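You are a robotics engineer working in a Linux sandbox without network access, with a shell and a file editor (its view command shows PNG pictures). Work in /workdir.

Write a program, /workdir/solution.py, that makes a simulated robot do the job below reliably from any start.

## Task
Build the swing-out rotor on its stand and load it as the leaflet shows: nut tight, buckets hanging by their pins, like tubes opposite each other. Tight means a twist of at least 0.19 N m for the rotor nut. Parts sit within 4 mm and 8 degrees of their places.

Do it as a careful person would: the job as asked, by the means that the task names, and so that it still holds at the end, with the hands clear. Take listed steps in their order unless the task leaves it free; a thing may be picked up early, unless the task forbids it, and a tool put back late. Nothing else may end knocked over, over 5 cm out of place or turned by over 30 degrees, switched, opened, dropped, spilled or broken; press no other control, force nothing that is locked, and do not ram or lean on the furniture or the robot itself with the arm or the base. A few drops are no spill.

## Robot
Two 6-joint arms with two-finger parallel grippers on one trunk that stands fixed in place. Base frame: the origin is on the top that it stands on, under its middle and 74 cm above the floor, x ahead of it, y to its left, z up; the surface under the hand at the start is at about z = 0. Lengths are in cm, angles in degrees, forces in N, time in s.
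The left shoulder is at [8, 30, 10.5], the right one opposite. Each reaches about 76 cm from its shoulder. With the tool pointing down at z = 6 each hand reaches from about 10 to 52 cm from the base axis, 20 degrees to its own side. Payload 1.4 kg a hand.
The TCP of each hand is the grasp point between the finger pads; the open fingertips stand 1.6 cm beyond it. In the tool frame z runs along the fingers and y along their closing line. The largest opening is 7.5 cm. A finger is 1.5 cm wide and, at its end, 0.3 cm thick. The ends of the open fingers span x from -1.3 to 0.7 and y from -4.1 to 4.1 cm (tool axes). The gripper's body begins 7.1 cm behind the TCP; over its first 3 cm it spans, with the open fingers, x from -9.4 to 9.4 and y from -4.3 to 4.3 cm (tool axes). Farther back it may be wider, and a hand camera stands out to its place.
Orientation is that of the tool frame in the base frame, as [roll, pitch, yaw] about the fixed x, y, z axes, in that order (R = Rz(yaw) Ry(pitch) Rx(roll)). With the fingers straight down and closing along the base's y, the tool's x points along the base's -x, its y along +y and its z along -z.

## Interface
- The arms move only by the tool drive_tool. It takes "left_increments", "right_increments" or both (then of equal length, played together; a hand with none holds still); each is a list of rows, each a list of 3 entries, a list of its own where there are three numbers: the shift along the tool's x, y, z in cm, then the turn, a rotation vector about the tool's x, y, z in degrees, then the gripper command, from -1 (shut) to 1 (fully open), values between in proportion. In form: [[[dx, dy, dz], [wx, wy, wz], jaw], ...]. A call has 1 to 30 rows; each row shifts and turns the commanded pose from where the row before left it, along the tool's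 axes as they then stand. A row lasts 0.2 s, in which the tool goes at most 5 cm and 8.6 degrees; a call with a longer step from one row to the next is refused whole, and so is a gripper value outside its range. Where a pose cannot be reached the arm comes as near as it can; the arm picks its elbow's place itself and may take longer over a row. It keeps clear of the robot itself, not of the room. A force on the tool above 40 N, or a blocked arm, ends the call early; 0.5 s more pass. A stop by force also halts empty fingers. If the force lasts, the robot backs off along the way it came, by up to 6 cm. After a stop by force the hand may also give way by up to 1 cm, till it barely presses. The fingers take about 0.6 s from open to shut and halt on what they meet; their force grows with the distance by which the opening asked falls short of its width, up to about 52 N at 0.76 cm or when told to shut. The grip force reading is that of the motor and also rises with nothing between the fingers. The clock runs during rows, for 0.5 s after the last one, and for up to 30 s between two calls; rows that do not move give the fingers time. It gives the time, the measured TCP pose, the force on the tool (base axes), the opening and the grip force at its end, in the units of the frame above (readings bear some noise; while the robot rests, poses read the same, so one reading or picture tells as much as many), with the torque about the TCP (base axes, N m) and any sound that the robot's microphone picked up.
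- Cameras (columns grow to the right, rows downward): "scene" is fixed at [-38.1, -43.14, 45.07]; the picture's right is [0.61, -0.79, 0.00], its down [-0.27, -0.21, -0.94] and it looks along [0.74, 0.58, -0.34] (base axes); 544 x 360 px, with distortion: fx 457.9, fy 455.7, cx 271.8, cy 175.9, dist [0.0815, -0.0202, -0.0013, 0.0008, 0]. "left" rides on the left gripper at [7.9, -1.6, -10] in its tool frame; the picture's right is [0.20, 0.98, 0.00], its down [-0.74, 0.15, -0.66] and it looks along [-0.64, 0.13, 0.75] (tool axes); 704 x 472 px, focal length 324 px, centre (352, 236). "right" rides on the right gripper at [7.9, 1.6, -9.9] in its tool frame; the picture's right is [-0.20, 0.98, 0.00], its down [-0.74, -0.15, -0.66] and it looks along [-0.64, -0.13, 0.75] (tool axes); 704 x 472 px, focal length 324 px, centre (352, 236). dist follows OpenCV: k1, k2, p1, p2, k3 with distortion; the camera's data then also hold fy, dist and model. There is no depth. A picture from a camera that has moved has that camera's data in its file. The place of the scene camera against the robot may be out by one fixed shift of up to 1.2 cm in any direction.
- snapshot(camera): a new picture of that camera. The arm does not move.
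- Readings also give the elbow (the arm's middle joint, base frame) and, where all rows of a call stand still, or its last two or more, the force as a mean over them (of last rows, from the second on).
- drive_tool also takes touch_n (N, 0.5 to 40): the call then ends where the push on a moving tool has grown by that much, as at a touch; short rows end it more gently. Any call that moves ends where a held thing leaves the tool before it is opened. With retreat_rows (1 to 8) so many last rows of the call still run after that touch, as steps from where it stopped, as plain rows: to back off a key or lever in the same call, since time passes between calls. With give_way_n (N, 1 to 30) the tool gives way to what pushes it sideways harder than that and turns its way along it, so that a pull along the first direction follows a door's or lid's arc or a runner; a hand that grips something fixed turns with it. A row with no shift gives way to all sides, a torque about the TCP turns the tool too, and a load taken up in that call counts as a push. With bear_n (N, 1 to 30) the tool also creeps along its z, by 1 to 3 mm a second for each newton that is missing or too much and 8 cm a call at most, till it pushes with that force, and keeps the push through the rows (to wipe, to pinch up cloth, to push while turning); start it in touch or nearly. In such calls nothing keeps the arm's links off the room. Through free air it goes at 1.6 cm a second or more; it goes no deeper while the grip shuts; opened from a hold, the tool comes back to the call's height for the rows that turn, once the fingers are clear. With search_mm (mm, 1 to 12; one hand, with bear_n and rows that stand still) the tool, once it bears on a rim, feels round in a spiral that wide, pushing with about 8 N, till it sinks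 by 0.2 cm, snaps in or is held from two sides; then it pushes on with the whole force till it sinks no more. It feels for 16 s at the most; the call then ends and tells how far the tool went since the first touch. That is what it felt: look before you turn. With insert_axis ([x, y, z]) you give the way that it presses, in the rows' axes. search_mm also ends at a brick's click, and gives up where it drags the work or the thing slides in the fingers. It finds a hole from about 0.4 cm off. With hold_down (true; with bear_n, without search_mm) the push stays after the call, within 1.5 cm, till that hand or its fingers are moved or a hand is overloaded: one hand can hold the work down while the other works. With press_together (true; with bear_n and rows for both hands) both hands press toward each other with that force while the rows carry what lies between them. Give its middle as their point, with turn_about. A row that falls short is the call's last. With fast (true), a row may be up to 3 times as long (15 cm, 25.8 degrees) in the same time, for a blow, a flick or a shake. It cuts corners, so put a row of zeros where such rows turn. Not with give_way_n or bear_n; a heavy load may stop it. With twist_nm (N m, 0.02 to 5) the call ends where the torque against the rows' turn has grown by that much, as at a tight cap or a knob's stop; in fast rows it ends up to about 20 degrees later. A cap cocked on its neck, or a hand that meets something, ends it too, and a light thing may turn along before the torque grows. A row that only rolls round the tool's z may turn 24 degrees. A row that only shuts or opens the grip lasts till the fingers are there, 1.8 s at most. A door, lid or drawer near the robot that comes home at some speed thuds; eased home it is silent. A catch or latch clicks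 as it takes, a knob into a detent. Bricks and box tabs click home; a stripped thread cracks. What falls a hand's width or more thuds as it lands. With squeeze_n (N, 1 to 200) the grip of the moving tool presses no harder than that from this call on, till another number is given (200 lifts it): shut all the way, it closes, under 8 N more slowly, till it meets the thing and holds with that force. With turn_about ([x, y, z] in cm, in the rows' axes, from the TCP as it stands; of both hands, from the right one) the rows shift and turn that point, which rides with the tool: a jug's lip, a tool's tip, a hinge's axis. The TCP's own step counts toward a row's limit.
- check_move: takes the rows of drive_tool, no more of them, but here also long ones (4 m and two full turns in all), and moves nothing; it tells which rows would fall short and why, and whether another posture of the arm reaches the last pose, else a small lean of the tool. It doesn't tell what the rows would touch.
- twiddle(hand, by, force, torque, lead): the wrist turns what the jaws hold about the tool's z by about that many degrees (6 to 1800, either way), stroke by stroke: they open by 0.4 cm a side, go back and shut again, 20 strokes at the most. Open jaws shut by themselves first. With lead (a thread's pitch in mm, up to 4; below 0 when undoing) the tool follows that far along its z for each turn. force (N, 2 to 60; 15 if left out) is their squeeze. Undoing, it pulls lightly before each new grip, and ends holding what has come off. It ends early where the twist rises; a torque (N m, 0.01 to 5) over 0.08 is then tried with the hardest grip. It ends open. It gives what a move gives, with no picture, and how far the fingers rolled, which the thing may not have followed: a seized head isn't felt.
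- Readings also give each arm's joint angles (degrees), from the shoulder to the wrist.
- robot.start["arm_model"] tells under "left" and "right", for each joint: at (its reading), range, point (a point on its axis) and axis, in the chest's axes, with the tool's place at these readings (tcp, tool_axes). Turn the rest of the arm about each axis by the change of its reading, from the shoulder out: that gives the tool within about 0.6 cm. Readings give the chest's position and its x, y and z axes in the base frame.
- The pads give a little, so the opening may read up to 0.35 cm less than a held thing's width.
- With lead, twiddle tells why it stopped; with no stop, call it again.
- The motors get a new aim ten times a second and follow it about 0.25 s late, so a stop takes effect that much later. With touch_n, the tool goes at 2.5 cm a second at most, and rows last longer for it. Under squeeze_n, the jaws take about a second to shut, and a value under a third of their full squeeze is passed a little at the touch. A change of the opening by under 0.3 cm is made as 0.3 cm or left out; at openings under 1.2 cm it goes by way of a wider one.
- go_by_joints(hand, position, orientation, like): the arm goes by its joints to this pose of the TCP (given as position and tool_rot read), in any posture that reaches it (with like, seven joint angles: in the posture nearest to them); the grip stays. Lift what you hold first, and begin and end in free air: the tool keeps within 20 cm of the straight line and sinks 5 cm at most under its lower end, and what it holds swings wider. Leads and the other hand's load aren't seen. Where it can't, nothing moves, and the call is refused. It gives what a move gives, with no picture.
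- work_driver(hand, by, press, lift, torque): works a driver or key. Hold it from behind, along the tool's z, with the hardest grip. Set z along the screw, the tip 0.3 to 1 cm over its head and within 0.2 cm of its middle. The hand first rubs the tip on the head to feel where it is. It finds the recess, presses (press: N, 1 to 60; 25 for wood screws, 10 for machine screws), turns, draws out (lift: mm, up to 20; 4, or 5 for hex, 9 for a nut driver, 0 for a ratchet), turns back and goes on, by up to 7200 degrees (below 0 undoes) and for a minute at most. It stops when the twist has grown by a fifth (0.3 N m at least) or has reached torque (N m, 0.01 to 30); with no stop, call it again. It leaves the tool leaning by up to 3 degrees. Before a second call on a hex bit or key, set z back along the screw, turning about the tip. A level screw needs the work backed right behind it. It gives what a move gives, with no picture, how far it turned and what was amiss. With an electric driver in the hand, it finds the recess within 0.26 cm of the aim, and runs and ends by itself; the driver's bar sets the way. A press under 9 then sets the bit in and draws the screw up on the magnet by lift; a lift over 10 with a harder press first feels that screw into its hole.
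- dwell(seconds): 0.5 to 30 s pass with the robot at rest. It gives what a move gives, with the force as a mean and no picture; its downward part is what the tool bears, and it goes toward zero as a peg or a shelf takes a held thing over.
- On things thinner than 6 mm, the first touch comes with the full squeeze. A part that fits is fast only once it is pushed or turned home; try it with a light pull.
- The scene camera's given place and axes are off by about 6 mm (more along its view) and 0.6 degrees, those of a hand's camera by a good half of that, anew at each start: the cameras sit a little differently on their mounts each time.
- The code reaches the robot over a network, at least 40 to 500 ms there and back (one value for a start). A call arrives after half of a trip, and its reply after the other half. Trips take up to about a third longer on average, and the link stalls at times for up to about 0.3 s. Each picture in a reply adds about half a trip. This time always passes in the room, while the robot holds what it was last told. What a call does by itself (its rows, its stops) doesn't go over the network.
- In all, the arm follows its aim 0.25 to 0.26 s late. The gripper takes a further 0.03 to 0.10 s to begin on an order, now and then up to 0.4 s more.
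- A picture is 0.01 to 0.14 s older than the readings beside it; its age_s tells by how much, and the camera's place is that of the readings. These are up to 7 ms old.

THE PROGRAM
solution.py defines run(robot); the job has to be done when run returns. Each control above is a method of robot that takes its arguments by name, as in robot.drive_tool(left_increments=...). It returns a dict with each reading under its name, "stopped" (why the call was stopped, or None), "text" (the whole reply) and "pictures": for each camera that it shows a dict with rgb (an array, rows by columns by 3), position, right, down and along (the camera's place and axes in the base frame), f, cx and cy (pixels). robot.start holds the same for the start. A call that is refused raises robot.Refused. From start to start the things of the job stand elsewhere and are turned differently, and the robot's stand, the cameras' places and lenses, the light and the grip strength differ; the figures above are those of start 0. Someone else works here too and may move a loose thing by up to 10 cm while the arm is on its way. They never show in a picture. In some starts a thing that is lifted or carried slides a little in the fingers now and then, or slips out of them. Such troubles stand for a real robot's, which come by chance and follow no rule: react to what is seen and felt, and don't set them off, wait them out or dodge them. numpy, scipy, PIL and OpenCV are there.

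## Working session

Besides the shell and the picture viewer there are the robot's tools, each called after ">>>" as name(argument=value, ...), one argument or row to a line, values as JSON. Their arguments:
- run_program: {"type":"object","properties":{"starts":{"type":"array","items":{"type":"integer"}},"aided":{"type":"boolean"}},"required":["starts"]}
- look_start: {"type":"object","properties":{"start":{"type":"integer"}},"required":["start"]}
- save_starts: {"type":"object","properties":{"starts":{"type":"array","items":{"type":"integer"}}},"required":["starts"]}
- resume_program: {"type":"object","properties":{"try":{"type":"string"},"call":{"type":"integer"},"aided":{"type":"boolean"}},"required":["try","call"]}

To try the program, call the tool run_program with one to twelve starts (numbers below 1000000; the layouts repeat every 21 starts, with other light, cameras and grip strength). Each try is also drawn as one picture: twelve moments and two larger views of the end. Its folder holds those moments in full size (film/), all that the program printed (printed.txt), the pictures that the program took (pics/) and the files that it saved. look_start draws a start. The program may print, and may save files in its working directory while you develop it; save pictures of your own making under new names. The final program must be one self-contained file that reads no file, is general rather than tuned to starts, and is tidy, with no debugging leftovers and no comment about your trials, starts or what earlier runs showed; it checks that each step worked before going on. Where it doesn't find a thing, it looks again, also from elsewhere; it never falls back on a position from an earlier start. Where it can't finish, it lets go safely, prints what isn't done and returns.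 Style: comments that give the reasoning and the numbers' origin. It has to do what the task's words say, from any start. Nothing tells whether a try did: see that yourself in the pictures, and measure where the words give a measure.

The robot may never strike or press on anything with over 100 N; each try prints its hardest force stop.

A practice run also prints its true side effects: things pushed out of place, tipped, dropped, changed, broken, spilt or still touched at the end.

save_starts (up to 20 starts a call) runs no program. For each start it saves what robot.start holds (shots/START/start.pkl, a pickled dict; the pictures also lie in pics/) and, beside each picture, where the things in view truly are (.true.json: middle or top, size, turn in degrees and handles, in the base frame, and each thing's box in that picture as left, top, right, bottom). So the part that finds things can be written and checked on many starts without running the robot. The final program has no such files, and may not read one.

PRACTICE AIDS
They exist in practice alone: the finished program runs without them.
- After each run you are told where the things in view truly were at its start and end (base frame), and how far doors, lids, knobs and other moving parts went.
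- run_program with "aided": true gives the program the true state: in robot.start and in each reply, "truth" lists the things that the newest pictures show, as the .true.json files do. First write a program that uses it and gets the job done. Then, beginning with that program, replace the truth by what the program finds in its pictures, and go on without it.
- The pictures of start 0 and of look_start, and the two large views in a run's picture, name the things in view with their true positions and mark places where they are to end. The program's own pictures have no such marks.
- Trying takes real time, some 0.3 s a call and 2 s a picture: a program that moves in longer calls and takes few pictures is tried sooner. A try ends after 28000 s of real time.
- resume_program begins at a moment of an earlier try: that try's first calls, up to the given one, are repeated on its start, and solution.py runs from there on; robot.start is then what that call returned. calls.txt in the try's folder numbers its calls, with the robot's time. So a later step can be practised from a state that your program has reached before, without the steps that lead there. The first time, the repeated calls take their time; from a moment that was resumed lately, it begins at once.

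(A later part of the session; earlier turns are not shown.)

>>> run_program(
  starts=[310,311,312,313,314,315,316,317,318,319,320,323],
)

```text
start 310: the program ran to its end; ended at 1790 s after 900 calls; force stops 0; side effects: none; picture: runs/055_start310/film.png
truly, at the start (base frame, cm): rotor stand middle [36.9, 15.0, 6.3], turned 83.0 degrees; rotor middle [32.1, 41.8, 1.3], turned -88.0 degrees; thick washer middle [16.9, 10.4, 0.4], turned 18.0 degrees; tube sleeve middle [55.8, -7.5, 4.3], turned 71.0 degrees; yellow tube middle [34.8, -7.5, 6.6], turned -55.0 degrees; tube sleeve middle [21.4, -23.6, 4.3], turned -158.0 degrees; red tube middle [42.4, -18.3, 6.6], turned -55.0 degrees; swing bucket middle [54.7, 48.5, 4.0], turned 10.0 degrees; tube sleeve middle [20.5, 21.2, 4.3], turned -162.0 degrees; yellow tube middle [37.3, -11.1, 6.6], turned -55.0 degrees; swing bucket middle [45.7, 35.6, 4.0], turned 14.0 degrees; tube sleeve middle [48.8, 3.6, 4.3], turned 145.0 degrees; red tube middle [39.9, -14.7, 6.6], turned -55.0 degrees; tube holder middle [38.6, -12.9, 3.5], turned -55.0 degrees; leaflet middle [66.2, 19.6, 13.3], turned -89.0 degrees
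truly, at the end (base frame, cm): rotor stand middle [36.9, 15.0, 6.3], turned 82.0 degrees; rotor middle [36.9, 15.0, 9.1], turned -101.0 degrees; thick washer middle [36.9, 15.0, 10.8], turned 45.0 degrees; swing bucket middle [43.2, 13.7, 6.7], turned 169.0 degrees; tube sleeve middle [30.8, 16.2, 7.8], turned 109.0 degrees; yellow tube middle [43.3, 13.8, 10.1], turned -25.0 degrees; swing bucket middle [35.8, 8.7, 6.7], turned -101.0 degrees; tube sleeve middle [38.1, 21.3, 7.8], turned -109.0 degrees; red tube middle [38.1, 21.3, 10.1], turned -28.0 degrees; swing bucket middle [30.7, 16.2, 6.7], turned -11.0 degrees; tube sleeve middle [43.3, 13.7, 7.8], turned 166.0 degrees; yellow tube middle [30.8, 16.3, 10.1], turned -28.0 degrees; tube sleeve middle [35.8, 8.6, 7.8], turned 123.0 degrees; red tube middle [35.8, 8.6, 10.1], turned -43.0 degrees; rotor nut middle [36.9, 15.0, 12.1], turned -38.0 degrees; tube holder middle [38.4, -12.6, 3.5], turned -55.0 degrees
The rotor is built and loaded.

start 311: the program ran to its end; ended at 1743 s after 909 calls; force stops 0; side effects: none; picture: runs/055_start311/film.png
truly, at the start (base frame, cm): rotor stand middle [34.0, 14.0, 6.3], turned 105.0 degrees; collar middle [22.3, 27.6, 0.6], turned -160.0 degrees; rotor middle [27.0, 41.0, 1.3], turned -91.0 degrees; thick washer middle [26.0, -16.8, 0.4], turned 161.0 degrees; swing bucket middle [15.4, 58.3, 4.0], turned 137.0 degrees; tube sleeve middle [15.6, 6.4, 4.3], turned -157.0 degrees; yellow tube middle [33.9, 1.9, 6.6], turned -81.0 degrees; tube sleeve middle [33.0, -19.2, 4.3], turned -67.0 degrees; red tube middle [36.0, -11.1, 6.6], turned -81.0 degrees; swing bucket middle [40.8, 52.1, 4.0], turned -54.0 degrees; tube sleeve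 middle [19.4, -19.0, 4.3], turned 121.0 degrees; yellow tube middle [34.6, -2.4, 6.6], turned -81.0 degrees; swing bucket middle [45.3, 27.8, 4.0], turned -89.0 degrees; tube sleeve middle [46.0, -3.5, 4.3], turned 176.0 degrees; red tube middle [35.3, -6.8, 6.6], turned -81.0 degrees; rotor nut middle [11.4, -0.5, 0.9], turned 50.0 degrees
truly, at the end (base frame, cm): rotor stand middle [33.9, 14.1, 6.3], turned 104.0 degrees; rotor middle [34.0, 14.1, 9.1], turned -169.0 degrees; thick washer middle [34.0, 14.1, 10.8], turned 155.0 degrees; swing bucket middle [35.2, 7.8, 6.7], turned -79.0 degrees; tube sleeve middle [40.3, 15.3, 7.8], turned -103.0 degrees; yellow tube middle [40.3, 15.3, 10.1], turned -46.0 degrees; swing bucket middle [27.7, 12.9, 6.7], turned -169.0 degrees; tube sleeve middle [27.7, 12.9, 7.8], turned -22.0 degrees; red tube middle [32.7, 20.2, 10.1], turned -43.0 degrees; swing bucket middle [32.8, 20.3, 6.7], turned -79.0 degrees; tube sleeve middle [35.2, 7.8, 7.8], turned 151.0 degrees; yellow tube middle [27.7, 13.0, 10.1], turned -62.0 degrees; swing bucket middle [40.3, 15.3, 6.7], turned -169.0 degrees; tube sleeve middle [32.7, 20.3, 7.8], turned -149.0 degrees; red tube middle [35.1, 7.8, 10.1], turned -60.0 degrees; rotor nut middle [33.9, 14.1, 12.1], turned 111.0 degrees
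the nut is not where it was
no free way for the left arm
The rotor is built and loaded.

start 312: the program ran to its end; ended at 1560 s after 770 calls; force stops 0; side effects: none; picture: runs/055_start312/film.png
truly, at the start (base frame, cm): rotor stand middle [30.1, 21.3, 6.3], turned -84.0 degrees; collar middle [16.6, 13.4, 0.6], turned 54.0 degrees; rotor middle [25.2, 42.4, 1.3], turned -34.0 degrees; thick washer middle [44.3, 15.6, 0.4], turned -65.0 degrees; swing bucket middle [10.2, 60.4, 4.0], turned -133.0 degrees; tube sleeve middle [48.0, 24.9, 4.3], turned 171.0 degrees; yellow tube middle [36.0, -6.0, 6.6], turned -75.0 degrees; tube sleeve middle [41.7, 3.7, 4.3], turned -158.0 degrees; red tube middle [39.5, -18.8, 6.6], turned -75.0 degrees; swing bucket middle [51.4, 49.3, 4.0], turned -154.0 degrees; tube sleeve middle [33.8, 7.0, 4.3], turned 86.0 degrees; yellow tube middle [37.2, -10.3, 6.6], turned -75.0 degrees; swing bucket middle [46.0, 32.7, 4.0], turned -11.0 degrees; tube sleeve middle [10.7, -10.9, 4.3], turned 171.0 degrees; red tube middle [38.3, -14.5, 6.6], turned -75.0 degrees; rotor nut middle [11.8, -1.7, 0.9], turned -50.0 degrees
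truly, at the end (base frame, cm): rotor stand middle [30.1, 21.3, 6.3], turned -84.0 degrees; rotor middle [30.1, 21.4, 9.1], turned -85.0 degrees; thick washer middle [30.2, 21.4, 10.8], turned -76.0 degrees; swing bucket middle [36.5, 22.0, 6.7], turned -175.0 degrees; tube sleeve middle [29.7, 27.8, 7.8], turned 172.0 degrees; yellow tube middle [36.5, 22.1, 10.1], turned -40.0 degrees; swing bucket middle [30.8, 15.0, 6.7], turned -84.0 degrees; tube sleeve middle [23.8, 20.7, 7.8], turned -151.0 degrees; red tube middle [29.6, 27.8, 10.1], turned -26.0 degrees; swing bucket middle [23.8, 20.7, 6.7], turned -174.0 degrees; tube sleeve middle [36.5, 22.1, 7.8], turned 113.0 degrees; yellow tube middle [23.7, 20.8, 10.1], turned -56.0 degrees; swing bucket middle [29.6, 27.8, 6.7], turned -85.0 degrees; tube sleeve middle [30.7, 15.0, 7.8], turned -137.0 degrees; red tube middle [30.7, 15.0, 10.1], turned -36.0 degrees; rotor nut middle [30.1, 21.3, 12.1], turned 16.0 degrees
The rotor is built and loaded.

start 313: the program ran to its end; ended at 1631 s after 805 calls; force stops 0; side effects: none; picture: runs/055_start313/film.png
truly, at the start (base frame, cm): rotor stand middle [30.3, 15.6, 6.3], turned 125.0 degrees; collar middle [42.5, 11.4, 0.6], turned 103.0 degrees; rotor middle [23.5, 37.6, 1.3], turned -104.0 degrees; thick washer middle [17.5, -5.6, 0.4], turned -149.0 degrees; tube sleeve middle [47.7, -15.9, 4.3], turned -93.0 degrees; yellow tube middle [38.3, 1.4, 6.6], turned -87.0 degrees; swing bucket middle [41.2, 56.5, 4.0], turned -93.0 degrees; tube sleeve middle [33.2, -24.4, 4.3], turned -134.0 degrees; red tube middle [39.0, -11.8, 6.6], turned -87.0 degrees; swing bucket middle [46.8, 45.6, 4.0], turned 10.0 degrees;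 tube sleeve middle [43.6, 25.7, 4.3], turned 27.0 degrees; swing bucket middle [42.7, 37.3, 4.0], turned -126.0 degrees; rotor nut middle [30.0, 2.1, 0.9], turned 163.0 degrees; tube holder middle [38.7, -5.2, 3.5], turned -87.0 degrees; leaflet middle [61.4, 12.6, 13.3], turned -83.0 degrees
truly, at the end (base frame, cm): rotor stand middle [30.3, 15.6, 6.3], turned 125.0 degrees; rotor middle [30.3, 15.6, 9.1], turned -145.0 degrees; thick washer middle [30.3, 15.6, 10.8], turned -105.0 degrees; swing bucket middle [35.6, 19.2, 6.7], turned 35.0 degrees; tube sleeve middle [26.7, 21.0, 7.8], turned 11.0 degrees; yellow tube middle [33.9, 10.3, 10.1], turned -58.0 degrees; swing bucket middle [26.7, 20.9, 6.7], turned 125.0 degrees; tube sleeve middle [25.1, 12.0, 7.8], turned -85.0 degrees; red tube middle [25.2, 12.0, 10.1], turned -67.0 degrees; swing bucket middle [25.1, 11.9, 6.7], turned 35.0 degrees; tube sleeve middle [34.0, 10.3, 7.8], turned -4.0 degrees; yellow tube middle [26.7, 21.0, 10.1], turned -64.0 degrees; swing bucket middle [34.0, 10.4, 6.7], turned 125.0 degrees; tube sleeve middle [35.6, 19.3, 7.8], turned 63.0 degrees; red tube middle [35.6, 19.3, 10.1], turned -27.0 degrees; rotor nut middle [30.3, 15.6, 12.1], turned -103.0 degrees
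The rotor is built and loaded.

start 314: the program ran to its end; ended at 1881 s after 953 calls; force stops 0; side effects: none; picture: runs/055_start314/film.png
truly, at the start (base frame, cm): rotor stand middle [36.4, 4.8, 6.3], turned -173.0 degrees; collar middle [20.7, -3.5, 0.6], turned -32.0 degrees; rotor middle [25.5, 33.7, 1.3], turned -98.0 degrees; thick washer middle [41.6, 17.5, 0.4], turned -110.0 degrees; swing bucket middle [25.9, 51.6, 4.0], turned -124.0 degrees; tube sleeve middle [32.4, -26.7, 4.3], turned 14.0 degrees; yellow tube middle [45.9, -8.4, 6.6], turned -95.0 degrees; swing bucket middle [43.8, 45.5, 4.0], turned -8.0 degrees; tube sleeve middle [27.6, -19.8, 4.3], turned -22.0 degrees; red tube middle [44.7, -21.5, 6.6], turned -95.0 degrees; swing bucket middle [49.8, 36.3, 4.0], turned 88.0 degrees; tube sleeve middle [24.3, 6.4, 4.3], turned -92.0 degrees; yellow tube middle [45.5, -12.8, 6.6], turned -95.0 degrees; swing bucket middle [40.0, 27.4, 4.0], turned 7.0 degrees; tube sleeve middle [54.7, -19.0, 4.3], turned 89.0 degrees; red tube middle [45.1, -17.2, 6.6], turned -95.0 degrees
truly, at the end (base frame, cm): rotor stand middle [36.4, 4.7, 6.3], turned -173.0 degrees; rotor middle [36.4, 4.7, 9.1], turned -176.0 degrees; thick washer middle [36.4, 4.8, 10.8], turned -151.0 degrees; swing bucket middle [42.8, 5.3, 6.7], turned -176.0 degrees; tube sleeve middle [35.8, 11.1, 7.8], turned 76.0 degrees; yellow tube middle [42.7, 5.3, 10.1], turned -89.0 degrees; swing bucket middle [35.8, 11.1, 6.7], turned -86.0 degrees; tube sleeve middle [37.0, -1.6, 7.8], turned -7.0 degrees; red tube middle [35.8, 11.0, 10.1], turned -52.0 degrees; swing bucket middle [30.0, 4.1, 6.7], turned 5.0 degrees; tube sleeve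 middle [42.8, 5.3, 7.8], turned -87.0 degrees; yellow tube middle [29.9, 4.1, 10.1], turned -73.0 degrees; swing bucket middle [37.0, -1.7, 6.7], turned -86.0 degrees; tube sleeve middle [30.0, 4.1, 7.8], turned 103.0 degrees; red tube middle [36.9, -1.7, 10.1], turned -112.0 degrees; rotor nut middle [36.4, 4.7, 12.1], turned 107.0 degrees
the rotor is not where it was
the bucket has slipped out of the fingers
The rotor is built and loaded.

start 315: the program ran to its end; ended at 1718 s after 794 calls; force stops 0; side effects: none; picture: runs/055_start315/film.png
truly, at the start (base frame, cm): rotor stand middle [35.1, 18.9, 6.3], turned -13.0 degrees; collar middle [33.8, 2.3, 0.6], turned -135.0 degrees; rotor middle [20.4, 39.6, 1.3], turned 86.0 degrees; thick washer middle [24.2, 21.9, 0.4], turned -73.0 degrees; swing bucket middle [12.7, 56.7, 4.0], turned -167.0 degrees; tube sleeve middle [38.7, 30.3, 4.3], turned 139.0 degrees; yellow tube middle [46.4, -3.7, 6.6], turned -101.0 degrees; swing bucket middle [20.7, 61.7, 4.0], turned -8.0 degrees; red tube middle [43.9, -16.7, 6.6], turned -101.0 degrees; swing bucket middle [41.5, 46.6, 4.0], turned -25.0 degrees; tube sleeve middle [35.3, -22.6, 4.3], turned -45.0 degrees; yellow tube middle [45.6, -8.1, 6.6], turned -101.0 degrees; swing bucket middle [42.6, 37.1, 4.0], turned 100.0 degrees; tube sleeve middle [14.9, -14.1, 4.3], turned -22.0 degrees; red tube middle [44.8, -12.4, 6.6], turned -101.0 degrees; tube holder middle [45.2, -10.2, 3.5], turned -101.0 degrees
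truly, at the end (base frame, cm): rotor stand middle [35.1, 18.9, 6.3], turned -13.0 degrees; rotor middle [35.0, 18.9, 9.1], turned -13.0 degrees; thick washer middle [35.1, 18.9, 10.8], turned 56.0 degrees; swing bucket middle [41.3, 17.4, 6.7], turned 167.0 degrees; tube sleeve middle [33.6, 12.7, 7.8], turned 60.0 degrees; yellow tube middle [41.2, 17.4, 10.1], turned -68.0 degrees; swing bucket middle [33.7, 12.7, 6.7], turned -103.0 degrees; tube sleeve middle [41.2, 17.4, 7.8], turned -68.0 degrees; red tube middle [36.6, 25.2, 10.1], turned -65.0 degrees; swing bucket middle [36.6, 25.1, 6.7], turned -103.0 degrees; tube sleeve middle [28.9, 20.4, 7.8], turned 54.0 degrees; yellow tube middle [29.0, 20.4, 10.1], turned -77.0 degrees; swing bucket middle [28.9, 20.4, 6.7], turned -13.0 degrees; tube sleeve middle [36.6, 25.2, 7.8], turned 49.0 degrees; red tube middle [33.6, 12.7, 10.1], turned -120.0 degrees; rotor nut middle [35.1, 18.9, 12.1], turned 91.0 degrees
the bucket has slipped out of the fingers
the bucket has slid too far in the fingers
The rotor is built and loaded.

start 316: the program ran to its end; ended at 1866 s after 916 calls; force stops 0; side effects: none; picture: runs/055_start316/film.png
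truly, at the start (base frame, cm): rotor stand middle [28.1, 6.3, 6.3], turned -29.0 degrees; collar middle [40.7, 12.7, 0.6], turned 122.0 degrees; rotor middle [25.3, 26.2, 1.3], turned -72.0 degrees; thick washer middle [37.0, -42.9, 0.4], turned -68.0 degrees; swing bucket middle [29.0, 42.4, 4.0], turned -98.0 degrees; tube sleeve middle [43.1, -39.0, 4.3], turned -163.0 degrees; yellow tube middle [46.5, -7.5, 6.6], turned -82.0 degrees; swing bucket middle [46.9, 47.9, 4.0], turned -113.0 degrees; tube sleeve middle [32.9, -10.8, 4.3], turned -56.0 degrees; red tube middle [48.3, -20.6, 6.6], turned -82.0 degrees; swing bucket middle [44.2, 35.5, 4.0], turned -51.0 degrees; tube sleeve middle [24.7, -10.3, 4.3], turned -147.0 degrees; yellow tube middle [47.1, -11.9, 6.6], turned -82.0 degrees; swing bucket middle [48.6, 16.1, 4.0], turned 131.0 degrees; tube sleeve middle [12.8, -11.1, 4.3], turned -170.0 degrees; red tube middle [47.7, -16.3, 6.6], turned -82.0 degrees
truly, at the end (base frame, cm): rotor stand middle [28.2, 6.3, 6.3], turned -30.0 degrees; rotor middle [28.1, 6.2, 9.1], turned -121.0 degrees; thick washer middle [28.1, 6.2, 10.8], turned -45.0 degrees; swing bucket middle [33.7, 2.9, 6.7], turned 149.0 degrees; tube sleeve middle [22.6, 9.5, 7.8], turned -76.0 degrees; yellow tube middle [33.6, 2.8, 10.1], turned -57.0 degrees; swing bucket middle [22.6, 9.5, 6.7], turned 149.0 degrees; tube sleeve middle [31.4, 11.7, 7.8], turned -61.0 degrees; red tube middle [31.3, 11.7, 10.1], turned -37.0 degrees; swing bucket middle [24.8, 0.8, 6.7], turned -121.0 degrees; tube sleeve middle [24.7, 0.7, 7.8], turned -136.0 degrees; yellow tube middle [22.6, 9.5, 10.1], turned -59.0 degrees; swing bucket middle [31.4, 11.7, 6.7], turned 59.0 degrees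; tube sleeve middle [33.6, 2.8, 7.8], turned -120.0 degrees; red tube middle [24.7, 0.7, 10.1], turned -35.0 degrees; rotor nut middle [28.2, 6.3, 12.1], turned -16.0 degrees
the bucket does not go into its place
The rotor is built and loaded.

start 317: the program ran to its end; ended at 1712 s after 794 calls; force stops 0; side effects: none; picture: runs/055_start317/film.png
truly, at the start (base frame, cm): rotor stand middle [32.7, 16.0, 6.3], turned 76.0 degrees; collar middle [21.2, 22.9, 0.6], turned -48.0 degrees; rotor middle [19.9, 36.4, 1.3], turned 92.0 degrees; swing bucket middle [3.2, 48.2, 4.0], turned -68.0 degrees; tube sleeve middle [-1.5, 10.8, 4.3], turned 116.0 degrees; yellow tube middle [36.6, 1.8, 6.6], turned -89.0 degrees; swing bucket middle [13.4, 52.6, 4.0], turned -147.0 degrees; tube sleeve middle [51.5, -7.6, 4.3], turned -73.0 degrees; swing bucket middle [29.0, 50.0, 4.0], turned -60.0 degrees; tube sleeve middle [12.2, 15.5, 4.3], turned 79.0 degrees; yellow tube middle [36.7, -2.6, 6.6], turned -89.0 degrees; swing bucket middle [36.6, 30.1, 4.0], turned -82.0 degrees; tube sleeve middle [3.1, 18.0, 4.3], turned 8.0 degrees; rotor nut middle [9.8, 0.3, 0.9], turned 118.0 degrees; leaflet middle [54.1, 24.1, 13.3], turned -83.0 degrees; tube holder middle [36.7, -4.8, 3.5], turned -89.0 degrees
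truly, at the end (base frame, cm): rotor stand middle [32.7, 16.0, 6.3], turned 76.0 degrees; rotor middle [32.7, 16.0, 9.1], turned -15.0 degrees; thick washer middle [32.7, 16.0, 10.8], turned 163.0 degrees; swing bucket middle [38.9, 14.3, 6.7], turned 166.0 degrees; tube sleeve middle [34.4, 22.2, 7.8], turned -167.0 degrees; yellow tube middle [38.8, 14.3, 10.1], turned -54.0 degrees; swing bucket middle [31.2, 9.8, 6.7], turned 75.0 degrees; tube sleeve middle [26.6, 17.6, 7.8], turned -51.0 degrees; red tube middle [34.3, 22.1, 10.1], turned -49.0 degrees; swing bucket middle [26.5, 17.7, 6.7], turned 165.0 degrees; tube sleeve middle [31.2, 9.8, 7.8], turned 69.0 degrees; yellow tube middle [26.6, 17.6, 10.1], turned -73.0 degrees; swing bucket middle [34.4, 22.2, 6.7], turned -105.0 degrees; tube sleeve middle [38.8, 14.3, 7.8], turned 51.0 degrees; red tube middle [31.1, 9.8, 10.1], turned -70.0 degrees; rotor nut middle [32.7, 16.0, 12.1], turned 175.0 degrees
The rotor is built and loaded.

start 318: the program ran to its end; ended at 1672 s after 774 calls; force stops 0; side effects: none; picture: runs/055_start318/film.png
truly, at the start (base frame, cm): rotor stand middle [31.3, 17.8, 6.3], turned 10.0 degrees; collar middle [24.9, -25.9, 0.6], turned -126.0 degrees; rotor middle [24.6, 34.9, 1.3], turned -91.0 degrees; swing bucket middle [16.1, 49.9, 4.0], turned -170.0 degrees; tube sleeve middle [28.0, 0.0, 4.3], turned 4.0 degrees; yellow tube middle [37.2, -6.7, 6.6], turned -92.0 degrees; swing bucket middle [26.9, 53.2, 4.0], turned 161.0 degrees; tube sleeve middle [15.0, 2.1, 4.3], turned 78.0 degrees; red tube middle [36.8, -19.9, 6.6], turned -92.0 degrees; swing bucket middle [41.0, 39.4, 4.0], turned -19.0 degrees; tube sleeve middle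 [18.1, -5.0, 4.3], turned -81.0 degrees; yellow tube middle [37.1, -11.1, 6.6], turned -92.0 degrees; swing bucket middle [39.5, 30.7, 4.0], turned -53.0 degrees; red tube middle [36.9, -15.5, 6.6], turned -92.0 degrees; tube holder middle [37.0, -13.3, 3.5], turned -92.0 degrees; leaflet middle [60.5, 24.3, 13.3], turned -86.0 degrees
truly, at the end (base frame, cm): rotor stand middle [31.3, 17.8, 6.3], turned 10.0 degrees; rotor middle [31.3, 17.8, 9.1], turned -170.0 degrees; thick washer middle [31.4, 17.8, 10.8], turned -29.0 degrees; swing bucket middle [37.7, 18.9, 6.7], turned -170.0 degrees; tube sleeve middle [30.3, 24.0, 7.8], turned 48.0 degrees; yellow tube middle [37.6, 18.8, 10.1], turned -55.0 degrees; swing bucket middle [32.6, 11.5, 6.7], turned 100.0 degrees; tube sleeve middle [37.6, 18.8, 7.8], turned 129.0 degrees; red tube middle [30.3, 24.0, 10.1], turned -42.0 degrees; swing bucket middle [25.0, 16.7, 6.7], turned 10.0 degrees; tube sleeve middle [32.6, 11.5, 7.8], turned -39.0 degrees; yellow tube middle [25.0, 16.8, 10.1], turned -67.0 degrees; swing bucket middle [30.3, 24.1, 6.7], turned -80.0 degrees; tube sleeve middle [25.0, 16.7, 7.8], turned -46.0 degrees; red tube middle [32.6, 11.4, 10.1], turned -117.0 degrees; rotor nut middle [31.3, 17.8, 12.1], turned -101.0 degrees
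the bucket has slipped out of the fingers
the yellow tube has slipped out of the fingers
The rotor is built and loaded.

start 319: the program ran to its end; ended at 1902 s after 924 calls; force stops 0; side effects: none; picture: runs/055_start319/film.png
truly, at the start (base frame, cm): rotor stand middle [33.0, 8.2, 6.3], turned -2.0 degrees; collar middle [51.0, -27.4, 0.6], turned -93.0 degrees; rotor middle [22.0, 31.2, 1.3], turned 162.0 degrees; thick washer middle [20.2, -4.8, 0.4], turned -47.0 degrees; tube sleeve middle [23.9, -11.9, 4.3], turned -96.0 degrees; yellow tube middle [45.4, -4.9, 6.6], turned -84.0 degrees; swing bucket middle [37.1, 49.8, 4.0], turned -57.0 degrees; tube sleeve middle [21.4, -24.6, 4.3], turned -102.0 degrees; red tube middle [46.8, -18.1, 6.6], turned -84.0 degrees; swing bucket middle [54.6, 36.4, 4.0], turned 44.0 degrees; tube sleeve middle [28.1, -5.7, 4.3], turned -168.0 degrees; yellow tube middle [45.9, -9.3, 6.6], turned -84.0 degrees; swing bucket middle [41.6, 31.7, 4.0], turned 136.0 degrees; tube sleeve middle [34.5, -32.6, 4.3], turned -121.0 degrees; red tube middle [46.3, -13.7, 6.6], turned -84.0 degrees; rotor nut middle [15.8, -19.7, 0.9], turned 79.0 degrees
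truly, at the end (base frame, cm): rotor stand middle [33.0, 8.3, 6.3], turned -3.0 degrees; rotor middle [33.0, 8.3, 9.1], turned 84.0 degrees; thick washer middle [33.0, 8.3, 10.8], turned 65.0 degrees; swing bucket middle [39.4, 7.7, 6.7], turned 174.0 degrees; tube sleeve middle [32.3, 1.9, 7.8], turned -83.0 degrees; yellow tube middle [39.4, 7.6, 10.1], turned -98.0 degrees; swing bucket middle [33.8, 14.6, 6.7], turned -96.0 degrees; tube sleeve middle [33.8, 14.5, 7.8], turned -63.0 degrees; red tube middle [33.8, 14.4, 10.1], turned -43.0 degrees; swing bucket middle [26.7, 8.9, 6.7], turned -6.0 degrees; tube sleeve middle [39.4, 7.6, 7.8], turned -146.0 degrees; yellow tube middle [26.7, 8.9, 10.1], turned -48.0 degrees; swing bucket middle [32.3, 1.9, 6.7], turned 84.0 degrees; tube sleeve middle [26.7, 8.9, 7.8], turned -55.0 degrees; red tube middle [32.3, 2.0, 10.1], turned -37.0 degrees; rotor nut middle [33.0, 8.3, 12.1], turned 157.0 degrees
the bucket did not sit right
The rotor is built and loaded.

start 320: the program ran to its end; ended at 2045 s after 904 calls; force stops 0; side effects: none; picture: runs/055_start320/film.png
truly, at the start (base frame, cm): rotor stand middle [33.1, 14.1, 6.3], turned 105.0 degrees; collar middle [15.0, 4.6, 0.6], turned -137.0 degrees; rotor middle [27.9, 38.3, 1.3], turned 101.0 degrees; thick washer middle [39.8, -33.3, 0.4], turned -111.0 degrees; swing bucket middle [9.6, 51.3, 4.0], turned 49.0 degrees; tube sleeve middle [30.3, -11.4, 4.3], turned -112.0 degrees; yellow tube middle [46.4, -12.5, 6.6], turned -94.0 degrees; swing bucket middle [24.7, 57.4, 4.0], turned -157.0 degrees; tube sleeve middle [23.9, -6.3, 4.3], turned 61.0 degrees; red tube middle [45.4, -25.6, 6.6], turned -94.0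 degrees; swing bucket middle [53.8, 35.2, 4.0], turned -138.0 degrees; tube sleeve middle [35.0, -1.2, 4.3], turned 32.0 degrees; yellow tube middle [46.1, -16.8, 6.6], turned -94.0 degrees; swing bucket middle [43.9, 29.8, 4.0], turned -121.0 degrees; tube sleeve middle [28.3, -23.4, 4.3], turned -112.0 degrees; red tube middle [45.7, -21.2, 6.6], turned -94.0 degrees
truly, at the end (base frame, cm): rotor stand middle [33.1, 14.1, 6.3], turned 105.0 degrees; rotor middle [33.1, 14.1, 9.1], turned 103.0 degrees; thick washer middle [33.0, 14.1, 10.8], turned -54.0 degrees; swing bucket middle [39.3, 15.6, 6.7], turned 13.0 degrees; tube sleeve middle [31.8, 20.3, 7.8], turned -78.0 degrees; yellow tube middle [39.4, 15.6, 10.1], turned -43.0 degrees; swing bucket middle [34.6, 7.9, 6.7], turned 104.0 degrees; tube sleeve middle [39.3, 15.6, 7.8], turned 106.0 degrees; red tube middle [31.7, 20.2, 10.1], turned -28.0 degrees; swing bucket middle [26.8, 12.6, 6.7], turned -167.0 degrees; tube sleeve middle [34.6, 7.9, 7.8], turned 32.0 degrees; yellow tube middle [26.7, 12.6, 10.1], turned -53.0 degrees; swing bucket middle [31.7, 20.3, 6.7], turned 103.0 degrees; tube sleeve middle [26.8, 12.6, 7.8], turned -57.0 degrees; red tube middle [34.5, 7.8, 10.1], turned -119.0 degrees; rotor nut middle [33.1, 14.1, 12.1], turned 24.0 degrees
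the rotor is not where it was
The rotor is built and loaded.

start 323: the program ran to its end; ended at 2138 s after 907 calls; force stops 0; side effects: none; picture: runs/055_start323/film.png
truly, at the start (base frame, cm): rotor stand middle [39.4, 22.1, 6.3], turned -140.0 degrees; collar middle [22.1, 15.6, 0.6], turned 163.0 degrees; rotor middle [46.8, 39.1, 1.3], turned -145.0 degrees; thick washer middle [42.2, -17.7, 0.4], turned -105.0 degrees; swing bucket middle [40.2, 62.9, 4.0], turned 57.0 degrees; tube sleeve middle [36.5, 5.9, 4.3], turned 54.0 degrees; yellow tube middle [32.2, -1.1, 6.6], turned -131.0 degrees; swing bucket middle [58.2, 54.8, 4.0], turned -131.0 degrees; tube sleeve middle [8.1, -8.5, 4.3], turned -101.0 degrees; red tube middle [23.7, -11.1, 6.6], turned -131.0 degrees; swing bucket middle [70.6, 30.2, 4.0], turned 143.0 degrees; tube sleeve middle [16.7, -1.4, 4.3], turned 23.0 degrees; yellow tube middle [29.4, -4.4, 6.6], turned -131.0 degrees; swing bucket middle [59.5, 21.8, 4.0], turned -64.0 degrees; tube sleeve middle [25.3, 7.9, 4.3], turned -70.0 degrees; red tube middle [26.5, -7.7, 6.6], turned -131.0 degrees
truly, at the end (base frame, cm): rotor stand middle [39.4, 22.1, 6.3], turned -140.0 degrees; rotor middle [39.4, 22.1, 9.1], turned -138.0 degrees; thick washer middle [39.5, 22.1, 10.8], turned 17.0 degrees; swing bucket middle [43.8, 17.4, 6.7], turned -48.0 degrees; yellow tube middle [43.9, 17.4, 10.1], turned -51.0 degrees; swing bucket middle [34.7, 17.8, 6.7], turned -138.0 degrees; tube sleeve middle [34.7, 17.8, 7.8], turned -29.0 degrees; red tube middle [34.7, 17.8, 10.1], turned -83.0 degrees; swing bucket middle [35.2, 26.9, 6.7], turned 132.0 degrees; tube sleeve middle [44.3, 26.4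, 7.8], turned 85.0 degrees; yellow tube middle [35.0, 26.9, 10.1], turned -83.0 degrees; swing bucket middle [44.3, 26.3, 6.7], turned 42.0 degrees; tube sleeve middle [43.8, 17.4, 7.8], turned -38.0 degrees; red tube middle [44.4, 26.4, 10.1], turned -87.0 degrees; rotor nut middle [39.4, 22.1, 12.1], turned -128.0 degrees
The rotor is built and loaded.
```

```bash
cd /workdir; cat tools/ends.py; python3 tools/ends.py 055; cat runs/055_start310/printed.txt; ls runs/055_start310 runs/055_start310/film
```

```text
# usage: ends.py RUNPREFIX : the last hand picture of each run
import sys,glob,cv2,numpy as np,os
ims=[]
for run in sorted(glob.glob('/workdir/runs/%s*'%sys.argv[1])):
    fs=sorted((int(os.path.basename(f).split('_')[0]),f) for f in glob.glob(run+'/pics/*.png'))
    im=cv2.imread(fs[-1][1])[::-1,::-1];im=np.ascontiguousarray(im[172:,202:502]);cv2.putText(im,run.split('start')[1],(4,16),0,.55,(0,255,255),2);ims.append(im)
cols=min(5,len(ims))
while len(ims)%cols: ims.append(0*ims[0])
cv2.imwrite('/workdir/pics/ends.png',np.vstack([np.hstack(ims[i:i+cols]) for i in range(0,len(ims),cols)]))
The rotor is built and loaded.
runs/055_start310:
calls.txt
film
film.png
pics
printed.txt
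solution.py

runs/055_start310/film:
00_0s.png
01_60s.png
02_148s.png
03_210s.png
04_299s.png
05_416s.png
06_636s.png
07_876s.png
08_1084s.png
09_1267s.png
10_1568s.png
11_1790s.png
```

View /workdir/pics/ends.png

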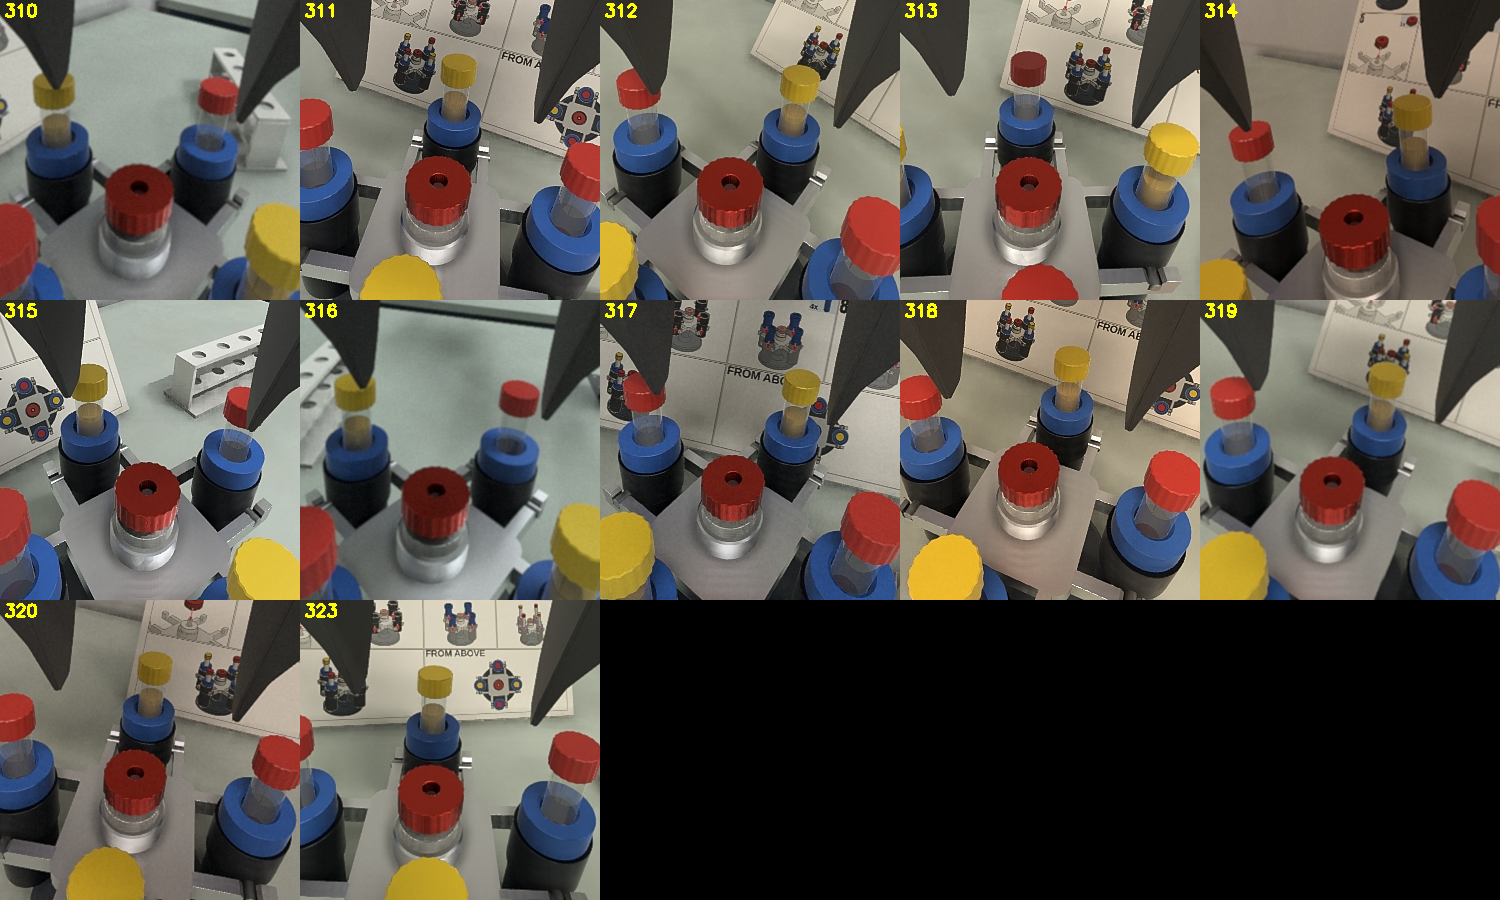

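View /workdir/runs/055_start318/film.png

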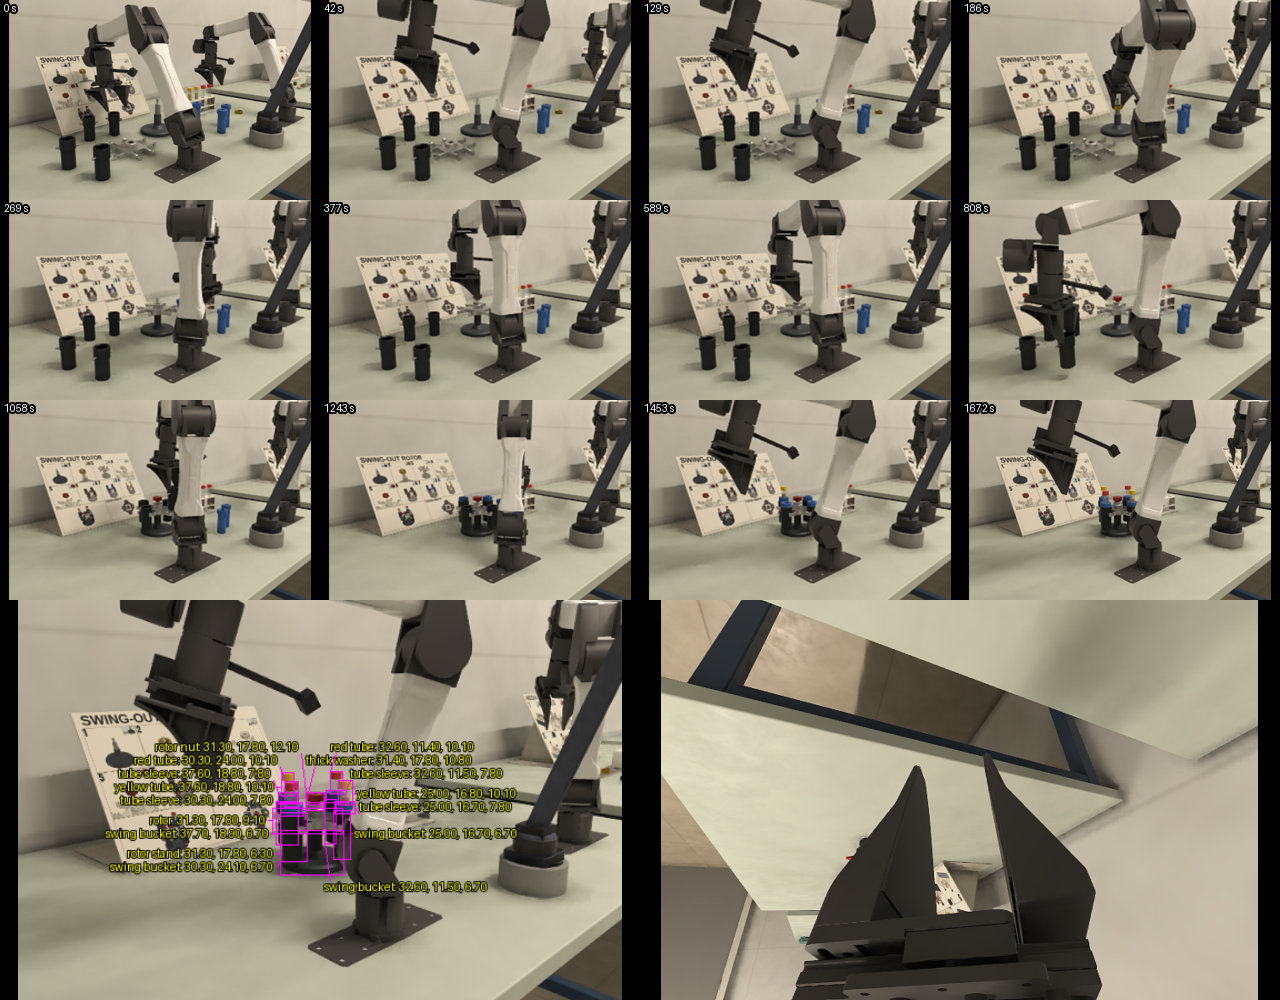

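```bash
cd /workdir && cmp solution.py old/solution_v4.py && echo same
```

```text
same
```

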